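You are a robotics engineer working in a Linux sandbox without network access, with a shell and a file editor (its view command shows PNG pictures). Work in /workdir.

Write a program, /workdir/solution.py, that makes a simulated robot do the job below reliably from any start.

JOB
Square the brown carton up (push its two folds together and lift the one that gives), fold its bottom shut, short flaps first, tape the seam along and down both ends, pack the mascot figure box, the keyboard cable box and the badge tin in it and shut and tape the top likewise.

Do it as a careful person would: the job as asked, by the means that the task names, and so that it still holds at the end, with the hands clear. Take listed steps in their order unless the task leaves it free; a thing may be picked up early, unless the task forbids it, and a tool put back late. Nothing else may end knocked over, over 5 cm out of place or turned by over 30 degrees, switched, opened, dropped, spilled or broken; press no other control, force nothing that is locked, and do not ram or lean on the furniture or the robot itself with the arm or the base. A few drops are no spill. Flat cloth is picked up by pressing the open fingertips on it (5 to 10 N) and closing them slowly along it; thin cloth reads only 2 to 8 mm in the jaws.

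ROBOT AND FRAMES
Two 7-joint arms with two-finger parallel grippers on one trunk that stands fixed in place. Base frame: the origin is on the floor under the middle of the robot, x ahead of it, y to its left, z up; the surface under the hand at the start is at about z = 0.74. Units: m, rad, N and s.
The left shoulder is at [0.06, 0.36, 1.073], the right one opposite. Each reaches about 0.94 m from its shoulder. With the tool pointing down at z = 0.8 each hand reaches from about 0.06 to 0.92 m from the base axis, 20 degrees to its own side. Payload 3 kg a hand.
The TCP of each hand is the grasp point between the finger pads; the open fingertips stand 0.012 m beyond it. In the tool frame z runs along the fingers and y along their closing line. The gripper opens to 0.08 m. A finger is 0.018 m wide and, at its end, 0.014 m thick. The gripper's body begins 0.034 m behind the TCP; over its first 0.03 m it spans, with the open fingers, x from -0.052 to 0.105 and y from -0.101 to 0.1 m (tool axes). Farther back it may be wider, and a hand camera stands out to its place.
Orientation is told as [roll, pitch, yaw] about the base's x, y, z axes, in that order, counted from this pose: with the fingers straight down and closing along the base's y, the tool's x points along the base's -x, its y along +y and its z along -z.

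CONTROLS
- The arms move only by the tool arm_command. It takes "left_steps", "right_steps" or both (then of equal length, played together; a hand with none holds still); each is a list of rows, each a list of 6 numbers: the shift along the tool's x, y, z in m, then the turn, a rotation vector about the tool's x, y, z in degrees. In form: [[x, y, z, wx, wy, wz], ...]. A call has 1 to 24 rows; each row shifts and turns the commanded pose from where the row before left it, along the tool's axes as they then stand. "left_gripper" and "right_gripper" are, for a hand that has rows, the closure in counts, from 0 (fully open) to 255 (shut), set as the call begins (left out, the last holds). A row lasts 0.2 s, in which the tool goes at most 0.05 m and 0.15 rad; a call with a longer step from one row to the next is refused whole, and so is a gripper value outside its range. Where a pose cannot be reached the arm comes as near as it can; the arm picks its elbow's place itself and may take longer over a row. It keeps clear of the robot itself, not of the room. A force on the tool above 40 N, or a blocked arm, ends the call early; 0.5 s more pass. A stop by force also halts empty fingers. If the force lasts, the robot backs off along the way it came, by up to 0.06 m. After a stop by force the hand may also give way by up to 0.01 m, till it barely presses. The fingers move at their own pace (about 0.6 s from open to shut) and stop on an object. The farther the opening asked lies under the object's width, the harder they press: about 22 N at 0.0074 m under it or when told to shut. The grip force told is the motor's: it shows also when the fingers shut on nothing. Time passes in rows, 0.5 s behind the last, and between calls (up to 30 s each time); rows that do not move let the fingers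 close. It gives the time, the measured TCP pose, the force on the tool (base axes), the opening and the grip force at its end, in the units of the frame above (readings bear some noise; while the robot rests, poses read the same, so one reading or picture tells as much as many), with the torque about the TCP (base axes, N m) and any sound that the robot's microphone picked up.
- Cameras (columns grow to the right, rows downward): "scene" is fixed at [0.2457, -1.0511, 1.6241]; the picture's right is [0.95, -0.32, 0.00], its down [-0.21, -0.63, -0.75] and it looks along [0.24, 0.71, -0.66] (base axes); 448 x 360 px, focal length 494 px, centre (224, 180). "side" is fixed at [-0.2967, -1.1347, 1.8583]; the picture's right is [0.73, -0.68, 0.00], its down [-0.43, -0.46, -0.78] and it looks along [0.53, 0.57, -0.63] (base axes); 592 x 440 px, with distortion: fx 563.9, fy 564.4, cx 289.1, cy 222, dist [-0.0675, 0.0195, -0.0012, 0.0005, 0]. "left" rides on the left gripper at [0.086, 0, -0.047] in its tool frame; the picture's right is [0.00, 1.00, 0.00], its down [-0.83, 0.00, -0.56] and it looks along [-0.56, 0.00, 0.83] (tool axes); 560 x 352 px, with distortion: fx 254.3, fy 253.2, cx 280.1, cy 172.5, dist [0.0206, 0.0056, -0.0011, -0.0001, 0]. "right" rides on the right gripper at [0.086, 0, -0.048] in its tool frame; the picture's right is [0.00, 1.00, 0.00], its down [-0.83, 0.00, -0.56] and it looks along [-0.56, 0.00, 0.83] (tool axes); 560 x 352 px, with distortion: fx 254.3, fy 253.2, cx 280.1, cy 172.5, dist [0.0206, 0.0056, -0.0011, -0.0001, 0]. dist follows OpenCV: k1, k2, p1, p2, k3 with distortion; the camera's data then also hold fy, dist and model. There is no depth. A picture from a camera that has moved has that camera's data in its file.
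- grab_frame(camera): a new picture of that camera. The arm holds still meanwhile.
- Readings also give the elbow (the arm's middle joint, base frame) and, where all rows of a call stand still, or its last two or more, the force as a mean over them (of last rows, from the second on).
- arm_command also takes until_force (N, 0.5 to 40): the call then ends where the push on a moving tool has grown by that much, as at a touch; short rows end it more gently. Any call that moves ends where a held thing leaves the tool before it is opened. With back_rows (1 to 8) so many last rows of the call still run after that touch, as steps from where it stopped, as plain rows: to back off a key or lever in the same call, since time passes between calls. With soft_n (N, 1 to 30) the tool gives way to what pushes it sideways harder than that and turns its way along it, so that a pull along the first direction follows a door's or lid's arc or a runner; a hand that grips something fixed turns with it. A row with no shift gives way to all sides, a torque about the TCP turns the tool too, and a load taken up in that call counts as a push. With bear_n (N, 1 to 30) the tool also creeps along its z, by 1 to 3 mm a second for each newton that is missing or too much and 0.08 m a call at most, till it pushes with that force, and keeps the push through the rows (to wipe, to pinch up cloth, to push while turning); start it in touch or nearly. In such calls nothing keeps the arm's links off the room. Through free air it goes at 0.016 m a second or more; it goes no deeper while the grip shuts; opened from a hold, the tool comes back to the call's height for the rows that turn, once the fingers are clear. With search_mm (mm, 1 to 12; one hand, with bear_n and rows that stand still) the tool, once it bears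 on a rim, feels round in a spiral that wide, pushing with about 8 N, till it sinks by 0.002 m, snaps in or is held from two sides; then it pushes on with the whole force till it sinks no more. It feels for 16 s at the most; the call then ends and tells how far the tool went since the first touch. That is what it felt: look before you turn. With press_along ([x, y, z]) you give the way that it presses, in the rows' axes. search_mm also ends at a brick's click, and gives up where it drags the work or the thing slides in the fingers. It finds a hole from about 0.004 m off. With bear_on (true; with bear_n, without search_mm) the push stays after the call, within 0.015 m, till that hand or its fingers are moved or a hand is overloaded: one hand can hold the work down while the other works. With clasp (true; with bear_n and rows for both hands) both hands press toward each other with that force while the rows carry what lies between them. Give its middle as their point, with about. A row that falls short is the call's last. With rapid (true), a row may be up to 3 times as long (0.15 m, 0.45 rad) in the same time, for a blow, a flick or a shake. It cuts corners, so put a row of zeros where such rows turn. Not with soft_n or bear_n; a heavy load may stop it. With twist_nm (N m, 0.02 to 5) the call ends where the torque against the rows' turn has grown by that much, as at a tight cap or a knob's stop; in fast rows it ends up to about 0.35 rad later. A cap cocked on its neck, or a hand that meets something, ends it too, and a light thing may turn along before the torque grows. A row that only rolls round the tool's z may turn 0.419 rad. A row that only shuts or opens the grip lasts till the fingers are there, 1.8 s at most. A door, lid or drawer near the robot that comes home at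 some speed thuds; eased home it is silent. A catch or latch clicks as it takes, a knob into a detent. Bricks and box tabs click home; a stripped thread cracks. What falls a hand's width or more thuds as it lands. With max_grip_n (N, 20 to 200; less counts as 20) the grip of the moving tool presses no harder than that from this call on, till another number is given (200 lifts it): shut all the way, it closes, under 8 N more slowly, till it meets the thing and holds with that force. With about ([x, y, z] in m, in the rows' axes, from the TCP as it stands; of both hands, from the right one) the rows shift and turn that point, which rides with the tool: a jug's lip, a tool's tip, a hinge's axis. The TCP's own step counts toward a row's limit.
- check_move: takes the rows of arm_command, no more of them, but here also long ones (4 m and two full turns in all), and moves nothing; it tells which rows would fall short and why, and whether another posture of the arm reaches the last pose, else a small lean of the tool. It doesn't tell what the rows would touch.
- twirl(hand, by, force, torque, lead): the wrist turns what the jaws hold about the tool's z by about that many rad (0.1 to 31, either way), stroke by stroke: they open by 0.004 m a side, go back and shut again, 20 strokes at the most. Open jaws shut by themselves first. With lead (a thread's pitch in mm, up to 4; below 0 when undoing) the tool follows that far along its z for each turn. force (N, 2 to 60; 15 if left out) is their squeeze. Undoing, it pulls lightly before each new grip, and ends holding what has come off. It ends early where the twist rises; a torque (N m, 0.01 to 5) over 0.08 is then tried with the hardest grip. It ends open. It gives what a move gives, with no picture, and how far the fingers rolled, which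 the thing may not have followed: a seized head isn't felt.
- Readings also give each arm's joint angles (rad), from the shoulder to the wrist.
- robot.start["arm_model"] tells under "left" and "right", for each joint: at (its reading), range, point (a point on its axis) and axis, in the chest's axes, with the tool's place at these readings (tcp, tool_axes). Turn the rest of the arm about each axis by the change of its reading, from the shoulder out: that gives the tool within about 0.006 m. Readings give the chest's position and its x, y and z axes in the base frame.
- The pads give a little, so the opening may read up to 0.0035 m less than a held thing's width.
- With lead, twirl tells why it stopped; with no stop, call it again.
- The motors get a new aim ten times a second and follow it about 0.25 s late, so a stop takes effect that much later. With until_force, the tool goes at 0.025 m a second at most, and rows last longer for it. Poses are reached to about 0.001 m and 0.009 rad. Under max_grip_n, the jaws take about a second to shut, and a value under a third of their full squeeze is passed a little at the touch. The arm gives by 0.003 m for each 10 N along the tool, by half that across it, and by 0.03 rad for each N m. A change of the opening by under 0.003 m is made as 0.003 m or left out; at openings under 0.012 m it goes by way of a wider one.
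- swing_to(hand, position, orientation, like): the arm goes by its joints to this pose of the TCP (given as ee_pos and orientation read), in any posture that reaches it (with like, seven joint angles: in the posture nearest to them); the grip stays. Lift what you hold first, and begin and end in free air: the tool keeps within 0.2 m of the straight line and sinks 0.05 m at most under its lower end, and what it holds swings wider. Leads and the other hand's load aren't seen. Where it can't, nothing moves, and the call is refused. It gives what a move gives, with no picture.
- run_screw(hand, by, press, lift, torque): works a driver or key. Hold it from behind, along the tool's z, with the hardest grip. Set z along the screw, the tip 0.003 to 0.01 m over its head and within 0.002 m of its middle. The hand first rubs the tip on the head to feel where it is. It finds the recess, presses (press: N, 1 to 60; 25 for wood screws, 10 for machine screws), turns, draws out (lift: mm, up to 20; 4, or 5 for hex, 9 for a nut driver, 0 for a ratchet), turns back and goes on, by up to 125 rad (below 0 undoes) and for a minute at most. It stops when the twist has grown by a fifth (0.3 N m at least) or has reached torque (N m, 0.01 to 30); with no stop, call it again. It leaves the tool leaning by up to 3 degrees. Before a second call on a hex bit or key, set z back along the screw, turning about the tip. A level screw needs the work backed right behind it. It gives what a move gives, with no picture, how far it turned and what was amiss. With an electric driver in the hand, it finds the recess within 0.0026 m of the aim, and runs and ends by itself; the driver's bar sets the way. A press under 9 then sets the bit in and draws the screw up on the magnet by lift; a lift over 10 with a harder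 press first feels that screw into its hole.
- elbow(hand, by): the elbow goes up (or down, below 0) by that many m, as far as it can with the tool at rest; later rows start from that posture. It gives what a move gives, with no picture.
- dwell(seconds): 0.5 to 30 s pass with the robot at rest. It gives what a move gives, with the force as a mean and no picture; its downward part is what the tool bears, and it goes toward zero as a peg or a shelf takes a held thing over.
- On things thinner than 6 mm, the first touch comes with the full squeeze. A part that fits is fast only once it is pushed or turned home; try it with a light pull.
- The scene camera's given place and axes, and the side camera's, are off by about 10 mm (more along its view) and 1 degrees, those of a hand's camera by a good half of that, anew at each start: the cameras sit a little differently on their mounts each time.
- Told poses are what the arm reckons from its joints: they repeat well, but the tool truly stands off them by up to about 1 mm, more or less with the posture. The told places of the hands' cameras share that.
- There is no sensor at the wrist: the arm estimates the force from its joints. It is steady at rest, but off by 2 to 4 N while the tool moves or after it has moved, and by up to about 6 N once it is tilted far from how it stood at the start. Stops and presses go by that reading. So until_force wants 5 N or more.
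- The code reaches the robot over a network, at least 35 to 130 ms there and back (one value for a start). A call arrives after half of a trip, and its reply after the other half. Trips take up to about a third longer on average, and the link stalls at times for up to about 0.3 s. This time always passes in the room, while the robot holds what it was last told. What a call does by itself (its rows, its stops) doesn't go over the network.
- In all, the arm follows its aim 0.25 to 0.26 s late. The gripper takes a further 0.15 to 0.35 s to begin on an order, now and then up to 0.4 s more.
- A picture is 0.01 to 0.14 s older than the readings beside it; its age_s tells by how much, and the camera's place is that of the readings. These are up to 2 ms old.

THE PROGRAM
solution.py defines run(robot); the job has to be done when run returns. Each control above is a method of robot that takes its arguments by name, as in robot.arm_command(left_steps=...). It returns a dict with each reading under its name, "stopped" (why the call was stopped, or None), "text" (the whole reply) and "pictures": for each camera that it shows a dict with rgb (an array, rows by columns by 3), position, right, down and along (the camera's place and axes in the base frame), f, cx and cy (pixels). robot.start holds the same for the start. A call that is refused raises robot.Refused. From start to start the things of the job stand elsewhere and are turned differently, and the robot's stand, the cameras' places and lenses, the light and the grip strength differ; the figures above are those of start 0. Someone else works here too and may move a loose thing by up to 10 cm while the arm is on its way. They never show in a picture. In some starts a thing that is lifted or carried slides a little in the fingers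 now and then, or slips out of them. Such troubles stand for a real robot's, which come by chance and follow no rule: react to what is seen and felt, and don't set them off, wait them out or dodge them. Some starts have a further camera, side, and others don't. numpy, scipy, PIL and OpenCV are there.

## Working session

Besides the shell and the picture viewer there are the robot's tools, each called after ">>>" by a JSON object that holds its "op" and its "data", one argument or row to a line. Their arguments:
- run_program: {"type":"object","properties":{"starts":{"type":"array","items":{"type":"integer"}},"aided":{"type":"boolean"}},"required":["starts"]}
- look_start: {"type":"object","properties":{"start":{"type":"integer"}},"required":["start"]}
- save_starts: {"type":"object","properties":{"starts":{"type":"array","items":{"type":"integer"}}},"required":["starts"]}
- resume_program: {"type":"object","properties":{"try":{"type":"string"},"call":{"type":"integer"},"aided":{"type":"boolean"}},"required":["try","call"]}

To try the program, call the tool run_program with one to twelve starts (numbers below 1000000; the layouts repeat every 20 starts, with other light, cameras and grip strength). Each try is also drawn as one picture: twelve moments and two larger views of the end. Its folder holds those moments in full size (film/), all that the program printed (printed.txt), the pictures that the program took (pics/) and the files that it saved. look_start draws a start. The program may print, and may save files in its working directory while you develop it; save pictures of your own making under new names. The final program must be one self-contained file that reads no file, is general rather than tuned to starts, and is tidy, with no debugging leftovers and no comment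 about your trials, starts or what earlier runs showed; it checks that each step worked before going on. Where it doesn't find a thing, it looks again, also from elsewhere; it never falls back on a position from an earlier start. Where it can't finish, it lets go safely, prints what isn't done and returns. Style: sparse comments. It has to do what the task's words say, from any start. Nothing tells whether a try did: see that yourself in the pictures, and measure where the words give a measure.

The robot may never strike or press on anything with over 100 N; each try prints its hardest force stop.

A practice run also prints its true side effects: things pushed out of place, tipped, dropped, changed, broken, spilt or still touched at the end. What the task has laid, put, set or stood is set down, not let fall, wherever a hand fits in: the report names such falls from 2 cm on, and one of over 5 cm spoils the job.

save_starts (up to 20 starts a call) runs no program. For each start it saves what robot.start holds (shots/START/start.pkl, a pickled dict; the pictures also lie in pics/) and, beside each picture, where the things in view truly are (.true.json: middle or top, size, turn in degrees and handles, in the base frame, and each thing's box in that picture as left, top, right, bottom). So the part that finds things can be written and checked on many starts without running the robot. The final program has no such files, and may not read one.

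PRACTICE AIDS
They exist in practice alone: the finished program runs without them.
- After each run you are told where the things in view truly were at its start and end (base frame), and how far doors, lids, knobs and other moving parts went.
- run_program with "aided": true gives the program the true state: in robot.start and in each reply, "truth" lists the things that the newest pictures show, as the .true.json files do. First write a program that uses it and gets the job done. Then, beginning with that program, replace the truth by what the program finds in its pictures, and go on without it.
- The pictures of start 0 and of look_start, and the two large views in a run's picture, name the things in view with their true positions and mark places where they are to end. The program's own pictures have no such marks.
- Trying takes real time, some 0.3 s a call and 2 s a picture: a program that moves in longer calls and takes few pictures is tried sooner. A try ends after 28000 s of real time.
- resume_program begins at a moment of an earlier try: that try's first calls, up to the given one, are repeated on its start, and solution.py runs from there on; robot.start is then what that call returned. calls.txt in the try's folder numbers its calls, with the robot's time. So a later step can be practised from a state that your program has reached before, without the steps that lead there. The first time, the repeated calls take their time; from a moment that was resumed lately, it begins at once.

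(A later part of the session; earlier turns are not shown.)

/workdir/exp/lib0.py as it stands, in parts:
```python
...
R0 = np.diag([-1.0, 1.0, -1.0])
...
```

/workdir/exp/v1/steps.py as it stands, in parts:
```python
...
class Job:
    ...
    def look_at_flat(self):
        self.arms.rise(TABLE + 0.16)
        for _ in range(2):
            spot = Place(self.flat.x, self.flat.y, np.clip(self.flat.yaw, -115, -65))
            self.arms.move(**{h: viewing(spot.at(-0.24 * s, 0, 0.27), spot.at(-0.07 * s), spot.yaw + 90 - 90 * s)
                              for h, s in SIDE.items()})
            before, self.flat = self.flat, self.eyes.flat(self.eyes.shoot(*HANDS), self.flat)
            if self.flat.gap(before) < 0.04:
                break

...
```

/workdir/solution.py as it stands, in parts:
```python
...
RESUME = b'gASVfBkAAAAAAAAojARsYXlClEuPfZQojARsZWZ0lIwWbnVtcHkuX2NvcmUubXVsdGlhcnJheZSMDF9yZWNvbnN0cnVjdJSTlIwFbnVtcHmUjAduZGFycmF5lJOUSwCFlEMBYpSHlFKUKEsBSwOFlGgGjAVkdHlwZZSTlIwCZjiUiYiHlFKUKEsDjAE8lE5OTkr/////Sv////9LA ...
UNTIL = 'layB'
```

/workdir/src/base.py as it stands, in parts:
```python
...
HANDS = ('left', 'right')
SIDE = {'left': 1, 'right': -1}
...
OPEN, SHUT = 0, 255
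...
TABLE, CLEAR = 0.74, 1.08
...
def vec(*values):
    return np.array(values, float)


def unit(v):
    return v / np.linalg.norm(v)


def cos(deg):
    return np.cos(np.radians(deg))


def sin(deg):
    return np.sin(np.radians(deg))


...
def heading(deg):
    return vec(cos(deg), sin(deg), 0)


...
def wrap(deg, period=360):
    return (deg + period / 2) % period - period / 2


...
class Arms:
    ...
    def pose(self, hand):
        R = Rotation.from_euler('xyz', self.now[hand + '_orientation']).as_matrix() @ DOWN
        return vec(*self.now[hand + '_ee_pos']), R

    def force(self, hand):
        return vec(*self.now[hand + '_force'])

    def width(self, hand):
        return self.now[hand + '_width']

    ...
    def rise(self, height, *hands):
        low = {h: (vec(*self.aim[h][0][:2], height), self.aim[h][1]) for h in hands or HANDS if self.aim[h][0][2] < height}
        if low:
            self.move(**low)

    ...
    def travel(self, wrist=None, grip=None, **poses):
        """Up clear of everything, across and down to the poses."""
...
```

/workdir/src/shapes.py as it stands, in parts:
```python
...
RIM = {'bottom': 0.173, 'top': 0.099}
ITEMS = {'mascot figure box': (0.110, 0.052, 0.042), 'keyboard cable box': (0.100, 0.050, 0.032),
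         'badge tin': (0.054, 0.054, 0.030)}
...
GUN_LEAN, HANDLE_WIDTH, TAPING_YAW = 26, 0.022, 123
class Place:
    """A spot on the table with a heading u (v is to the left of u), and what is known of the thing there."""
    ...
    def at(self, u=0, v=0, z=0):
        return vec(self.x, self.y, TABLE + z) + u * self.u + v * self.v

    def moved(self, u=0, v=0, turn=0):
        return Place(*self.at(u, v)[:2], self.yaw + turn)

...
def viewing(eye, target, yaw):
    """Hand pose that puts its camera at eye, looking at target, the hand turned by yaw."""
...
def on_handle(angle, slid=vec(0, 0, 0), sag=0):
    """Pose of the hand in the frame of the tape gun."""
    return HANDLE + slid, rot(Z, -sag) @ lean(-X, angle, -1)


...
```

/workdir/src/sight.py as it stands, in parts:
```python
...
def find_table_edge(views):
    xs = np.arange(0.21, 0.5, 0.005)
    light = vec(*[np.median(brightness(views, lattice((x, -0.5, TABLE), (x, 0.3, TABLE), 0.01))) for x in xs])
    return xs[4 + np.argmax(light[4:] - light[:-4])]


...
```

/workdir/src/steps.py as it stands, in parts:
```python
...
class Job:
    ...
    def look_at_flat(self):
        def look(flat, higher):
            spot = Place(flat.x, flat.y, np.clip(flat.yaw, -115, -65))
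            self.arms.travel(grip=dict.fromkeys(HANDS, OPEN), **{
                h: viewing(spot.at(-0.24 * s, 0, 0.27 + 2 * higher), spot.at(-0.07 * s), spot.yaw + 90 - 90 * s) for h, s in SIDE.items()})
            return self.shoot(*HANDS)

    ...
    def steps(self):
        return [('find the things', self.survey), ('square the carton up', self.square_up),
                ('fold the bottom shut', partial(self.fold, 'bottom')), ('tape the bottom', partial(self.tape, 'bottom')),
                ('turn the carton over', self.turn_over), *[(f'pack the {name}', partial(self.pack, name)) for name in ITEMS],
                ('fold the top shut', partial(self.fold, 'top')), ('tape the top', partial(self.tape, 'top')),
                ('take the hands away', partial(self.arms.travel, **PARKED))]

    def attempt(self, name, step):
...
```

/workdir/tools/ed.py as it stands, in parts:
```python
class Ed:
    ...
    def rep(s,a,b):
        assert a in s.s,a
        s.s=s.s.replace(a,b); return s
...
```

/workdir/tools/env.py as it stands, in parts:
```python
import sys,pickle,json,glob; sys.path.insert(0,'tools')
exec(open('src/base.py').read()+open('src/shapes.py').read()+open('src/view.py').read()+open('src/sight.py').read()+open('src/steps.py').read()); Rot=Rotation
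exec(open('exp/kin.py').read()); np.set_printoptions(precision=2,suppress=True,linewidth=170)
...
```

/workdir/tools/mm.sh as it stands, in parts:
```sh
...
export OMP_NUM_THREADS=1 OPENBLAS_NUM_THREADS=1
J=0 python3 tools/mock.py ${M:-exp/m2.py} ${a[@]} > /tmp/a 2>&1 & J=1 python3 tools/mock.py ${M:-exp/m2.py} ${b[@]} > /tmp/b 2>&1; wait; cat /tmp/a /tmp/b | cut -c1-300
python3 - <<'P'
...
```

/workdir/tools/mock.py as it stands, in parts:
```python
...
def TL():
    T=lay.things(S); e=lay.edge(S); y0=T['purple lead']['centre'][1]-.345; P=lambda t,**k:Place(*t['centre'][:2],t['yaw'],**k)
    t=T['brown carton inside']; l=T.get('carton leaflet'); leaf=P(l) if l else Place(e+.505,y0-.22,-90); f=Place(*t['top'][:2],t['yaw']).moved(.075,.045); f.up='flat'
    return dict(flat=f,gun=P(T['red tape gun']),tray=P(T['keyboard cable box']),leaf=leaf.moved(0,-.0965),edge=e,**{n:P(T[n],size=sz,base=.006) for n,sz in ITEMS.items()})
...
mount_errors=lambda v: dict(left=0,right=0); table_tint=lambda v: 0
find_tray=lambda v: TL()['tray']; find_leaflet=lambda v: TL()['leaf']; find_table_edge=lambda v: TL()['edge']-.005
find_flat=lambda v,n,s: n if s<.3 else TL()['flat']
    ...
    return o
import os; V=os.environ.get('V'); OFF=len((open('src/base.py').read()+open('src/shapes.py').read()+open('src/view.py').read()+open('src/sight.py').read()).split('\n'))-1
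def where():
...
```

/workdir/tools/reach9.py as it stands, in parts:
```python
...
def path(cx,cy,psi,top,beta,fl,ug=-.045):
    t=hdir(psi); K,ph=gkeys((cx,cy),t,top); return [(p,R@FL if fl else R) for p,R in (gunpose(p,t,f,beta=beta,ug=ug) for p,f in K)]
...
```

```bash
cd /workdir && cat > /tmp/p5.py <<'E'
import sys; sys.path.insert(0,'tools')
from ed import Ed
with Ed('src/steps.py') as e:
    e.rep('''            self.arms.travel(grip=dict.fromkeys(HANDS, OPEN), **{
                h: viewing(spot.at(-0.24 * s, 0, 0.27 + 2 * higher), spot.at(-0.07 * s), spot.yaw + 90 - 90 * s) for h, s in SIDE.items()})
''','''            self.arms.rise(TABLE + 0.16)
            go = self.arms.move if self.arms.aim['left'][0][2] < CLEAR - 0.08 else self.arms.travel
            go(grip=dict.fromkeys(HANDS, OPEN), **{
                h: viewing(spot.at(-0.24 * s, 0, 0.27 + higher), spot.at(-0.07 * s), spot.yaw + 90 - 90 * s) for h, s in SIDE.items()})
''')
with Ed('src/sight.py') as e:
    e.rep("return xs[4 + np.argmax(light[4:] - light[:-4])]","return xs[np.argmax(light[4:] - light[:-4])] + 0.025")
with Ed('tools/mock.py') as e:
    e.rep("TL()['edge']-.005","TL()['edge']")
E
python3 /tmp/p5.py; cat > src/dev.py <<'E'


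# ================================================================ DEV ONLY
import json, pickle, base64, traceback
np.set_printoptions(precision=3, suppress=True, linewidth=170)
TRUTH, JOB = {}, []
_log, _rows, _notes, _looks = (open(f, 'w') for f in ('truth.jsonl', 'rows.jsonl', 'notes.txt', 'looks.jsonl'))
def _take(o, name='', n=0, w=0):
    tr = o.get('truth')
    if isinstance(tr, dict): tr = tr.get('things', tr)
    for t in tr or []: TRUTH[t['name']] = dict(t, k=n)
    if name == 'grab_frame': _log.write(json.dumps({'k': n, 'things': tr, 'w': w}) + '\n'); _log.flush()
_call = Arms.call
def _dev_call(self, name, **args):
    q0 = {h: list(self.now[h + '_joint angles']) for h in HANDS}; t0 = self.now['t']
    self.n = getattr(self, 'n', 0) + 1
    o = _call(self, name, **args); _take(o, name, self.n, self.width(args['camera']) if 'camera' in args else 0)
    if name in ('arm_command', 'swing_to'):
        _rows.write(json.dumps([self.n, name, args, q0, {h: list(o[h + '_joint angles']) for h in HANDS}, o['t'] - t0, [str(v) for k, v in o.items() if 'reach' in k]]) + '\n'); _rows.flush()
        if any('reach' in k for k in o) or o['stopped'] and 'until_force' not in args: note('STOP', o['stopped'], [k + str(v) for k, v in o.items() if 'reach' in k])
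        if any(k in str(o.get('heard', '')) for k in ('thud', 'crack')): note('HEARD', o['heard'])
    return o
Arms.call = _dev_call
def cart():
    s = ' '.join(f"{n[13:].replace(' flap','').replace(' bottom','B').replace(' top','T').replace(' wall','W')}={t['now']:.0f}" for n, t in sorted(TRUTH.items()) if 'now' in t and n.startswith('brown'))
    c = TRUTH.get('brown carton', {})
    return f"C{c.get('centre')} {c.get('yaw')} {c.get('tilt')} {s}" if c else ''
def note(tag, *a):
    A = JOB[0].arms
    f = lambda x: f'({x.x:.3f},{x.y:.3f},{x.yaw:.0f})' if isinstance(x, Place) else f'{x:.3f}' if isinstance(x, (float, np.floating)) else str(x.round(1)) if isinstance(x, np.ndarray) else str(x)
    if tag in ('SPOT', 'LATE') and TRUTH: a = a + (true_error(a[0] if tag == 'SPOT' else None, a[tag == 'SPOT']),)
    if tag == 'HOLD' and TRUTH: a = (a[0], a[1] and np.r_[a[1][0], a[1][1] * 1000], 'true', true_hold(A))
    s = f"{getattr(A, 'n', 0)} {tag} " + ' '.join(map(f, a))
    _notes.write(f"{s} | t={A.now['t']:.0f} F{A.force('left').round()}{A.force('right').round()} {cart()} q" + ' '.join(str(vec(*A.now[h + '_joint angles']).round(1)) for h in HANDS) + '\n'); _notes.flush()
def true_box(up):
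    c = TRUTH['brown carton']; a = heading(c['yaw']); n = np.cross(Z, a) * (1 if up == 'bottom' else -1)
    w = [TRUTH.get(f'brown carton {k} wall') for k in ('left', 'right', 'back')]
    al = max((x for x in w[:2] if x), key=lambda x: x['k'])['now']
    return Place(*(vec(*c['centre']) + 0.0767 * sin(al) * n + 0.075 * cos(al) * a)[:2], c['yaw'])
def true_error(what, p):
    try:
        up = getattr(p, 'up', None)
        if up in RIM: t = true_box(up)
        elif up == 'flat':
            t = max((TRUTH.get(n, {'k': -1}) for n in ('brown carton inside', 'brown carton')), key=lambda t: t['k'])
            t = Place(*t['top'][:2], t['yaw']).moved(.075, .045) if 'top' in t else Place(*t['centre'][:2], t['yaw']).moved(.075)
        else:
            t = min((TRUTH[n] for n in ('red tape gun', *ITEMS) if n in TRUTH), key=lambda t: np.hypot(t['centre'][0] - p.x, t['centre'][1] - p.y))
            t = Place(*t['centre'][:2], t['yaw'])
        d = p.at() - t.at()
        return f'err {d @ p.u * 1000:.0f},{d @ p.v * 1000:.0f},{wrap(p.yaw - t.yaw, 180):.1f}'
    except Exception as e: return '?'
def true_hold(A):
    t = TRUTH['red tape gun']; p, R = A.pose('right'); H, R0 = on_handle(GUN_LEAN)
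    c = R0 @ R.T @ (vec(*t['centre']) - p); want = vec(0, 0, .029) - H
    Q = Rotation.from_rotvec(np.cross(unit(want), unit(c))).as_rotvec(degrees=True)
    return vec(GUN_LEAN + Q[1], Q[2], (np.linalg.norm(want) - np.linalg.norm(c)) * 1000)
_spot, _moved = Job.spot, Job.moved_to
def _dump(kind, near, found, n0):
    P = lambda p: p and {k: np.asarray(v).tolist() for k, v in p.__dict__.items() if k not in ('u', 'v', 'spot')}
    _looks.write(json.dumps([kind, n0, JOB[0].arms.n, P(near), P(found)]) + '\n'); _looks.flush(); return found
def spot(self, what, near, *a): n0 = self.arms.n; return _dump(what, near, _spot(self, what, near, *a), n0)
def moved_to(self, near, *a): n0 = self.arms.n; return _dump('late', near, _moved(self, near, *a), n0)
Job.spot, Job.moved_to = spot, moved_to
def freeze(x):
    if isinstance(x, Place): return ('PLACE', dict(x.__dict__))
    if isinstance(x, dict): return {k: freeze(v) for k, v in x.items() if k not in ('arms', 'views')}
    return type(x)(map(freeze, x)) if type(x) in (list, tuple) else x
def thaw(x):
    if type(x) is tuple and len(x) == 2 and isinstance(x[0], str) and x[0] == 'PLACE':
        p = Place(0, 0, 0); p.__dict__.update(x[1]); return p
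    if isinstance(x, dict): return {k: thaw(v) for k, v in x.items()}
    return type(x)(map(thaw, x)) if type(x) in (list, tuple) else x
NAMES = 'survey square foldB tapeB flip masc keyb badg foldT tapeT park'.split()
def run(robot):
    J = Job(robot); JOB.append(J); A = J.arms; first, last = 0, len(NAMES)
    if 'RESUME' in globals():
        name, A.n, A.aim, job, truth = thaw(pickle.loads(base64.b64decode(RESUME)))
        J.__dict__.update(job); TRUTH.update(truth); first = NAMES.index(name)
    else: _take(robot.start); A.n = 0
    if globals().get('UNTIL'): last = NAMES.index(UNTIL) + 1
    for tag, (name, step) in list(zip(NAMES, J.steps()))[first:last]:
        pickle.dump(freeze((tag, A.n, A.aim, J.__dict__, TRUTH)), open(f'state_{tag}.pkl', 'wb')); note('====', tag)
        if not J.attempt(name, step): return print('NOT DONE', tag)
    print('Done')
E
cat > mkm.sh <<'E'
#!/bin/bash
cd /workdir && ./mk.sh src/base.py src/shapes.py src/view.py src/sight.py src/steps.py src/dev.py && { [ -z "$1" ] || tools/res.sh "$@"; }
E
rm -f src/stub.py; ./mkm.sh; python3 -m pyflakes solution.py 2>&1 | head; V=0 tools/mm.sh 2 15 | grep -v Done | cut -c1-120
```

```text
python3.13: No module named pyflakes
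fold_long_flaps:349<fold:382 arms [2, 15] -0.008 S15 [0.88 0.35 -0.18 2.14 2.23 0.88 -0.08] [0.23 -0.52 -0.11 2.5 -0.06 
look_at_box:119<square_up:249 swing l [15] -0.043 S15 dev0.11 sink0.09 gap0.14 [-0.26 0.78 0.98 1.74 0.69 1.82 -0.54]->[
look_at_box:119<square_up:249 swing r [15] -0.047 S15 dev0.11 sink0.09 gap0.03 [-1.68 0.71 1.4 2.22 0.22 2.18 -0.73]->[-
look_at_gun:400<return_gun:447 r q4 [2] 0.096 S2 [-0.25 -0.27 0.18 2.94 1.47 0.21 1.37]->[-0.32 -0.44 0.22 3. 1.09 0.3 1
look_at_gun:400<take_gun:413 r q4 [2] 0.117 S2 [-0.4 -0.45 0.3 3. 1.13 0.33 1.7 ]->[-0.4 -0.45 0.3 3. 1.13 0.33 1.7 ] [0
pick:607<pack:655 l q4 [2] 0.080 S2 [0.56 -0.28 0.01 2.53 -0.13 0.96 -0.96]->[1.11 -0.27 -0.54 3.01 0.98 0.26 -1.99] [0.
slide:199<make_room:188 r q4 [15] -9.000 S15 [0.88 -0. -0.82 2.99 -0.01 0.15 -1.51]->[0.51 0.25 -0.2 2.86 1. 0.06 -2.25]
```

```bash
cd /workdir && ls && wc -l src/*.py
```

```text
__pycache__
exp
mk.sh
mkm.sh
pics
runs
shots
solution.py
src
start0
tools
v
  207 src/base.py
   85 src/dev.py
  248 src/shapes.py
  170 src/sight.py
  701 src/steps.py
   11 src/sv.py
  261 src/view.py
 1683 total
```

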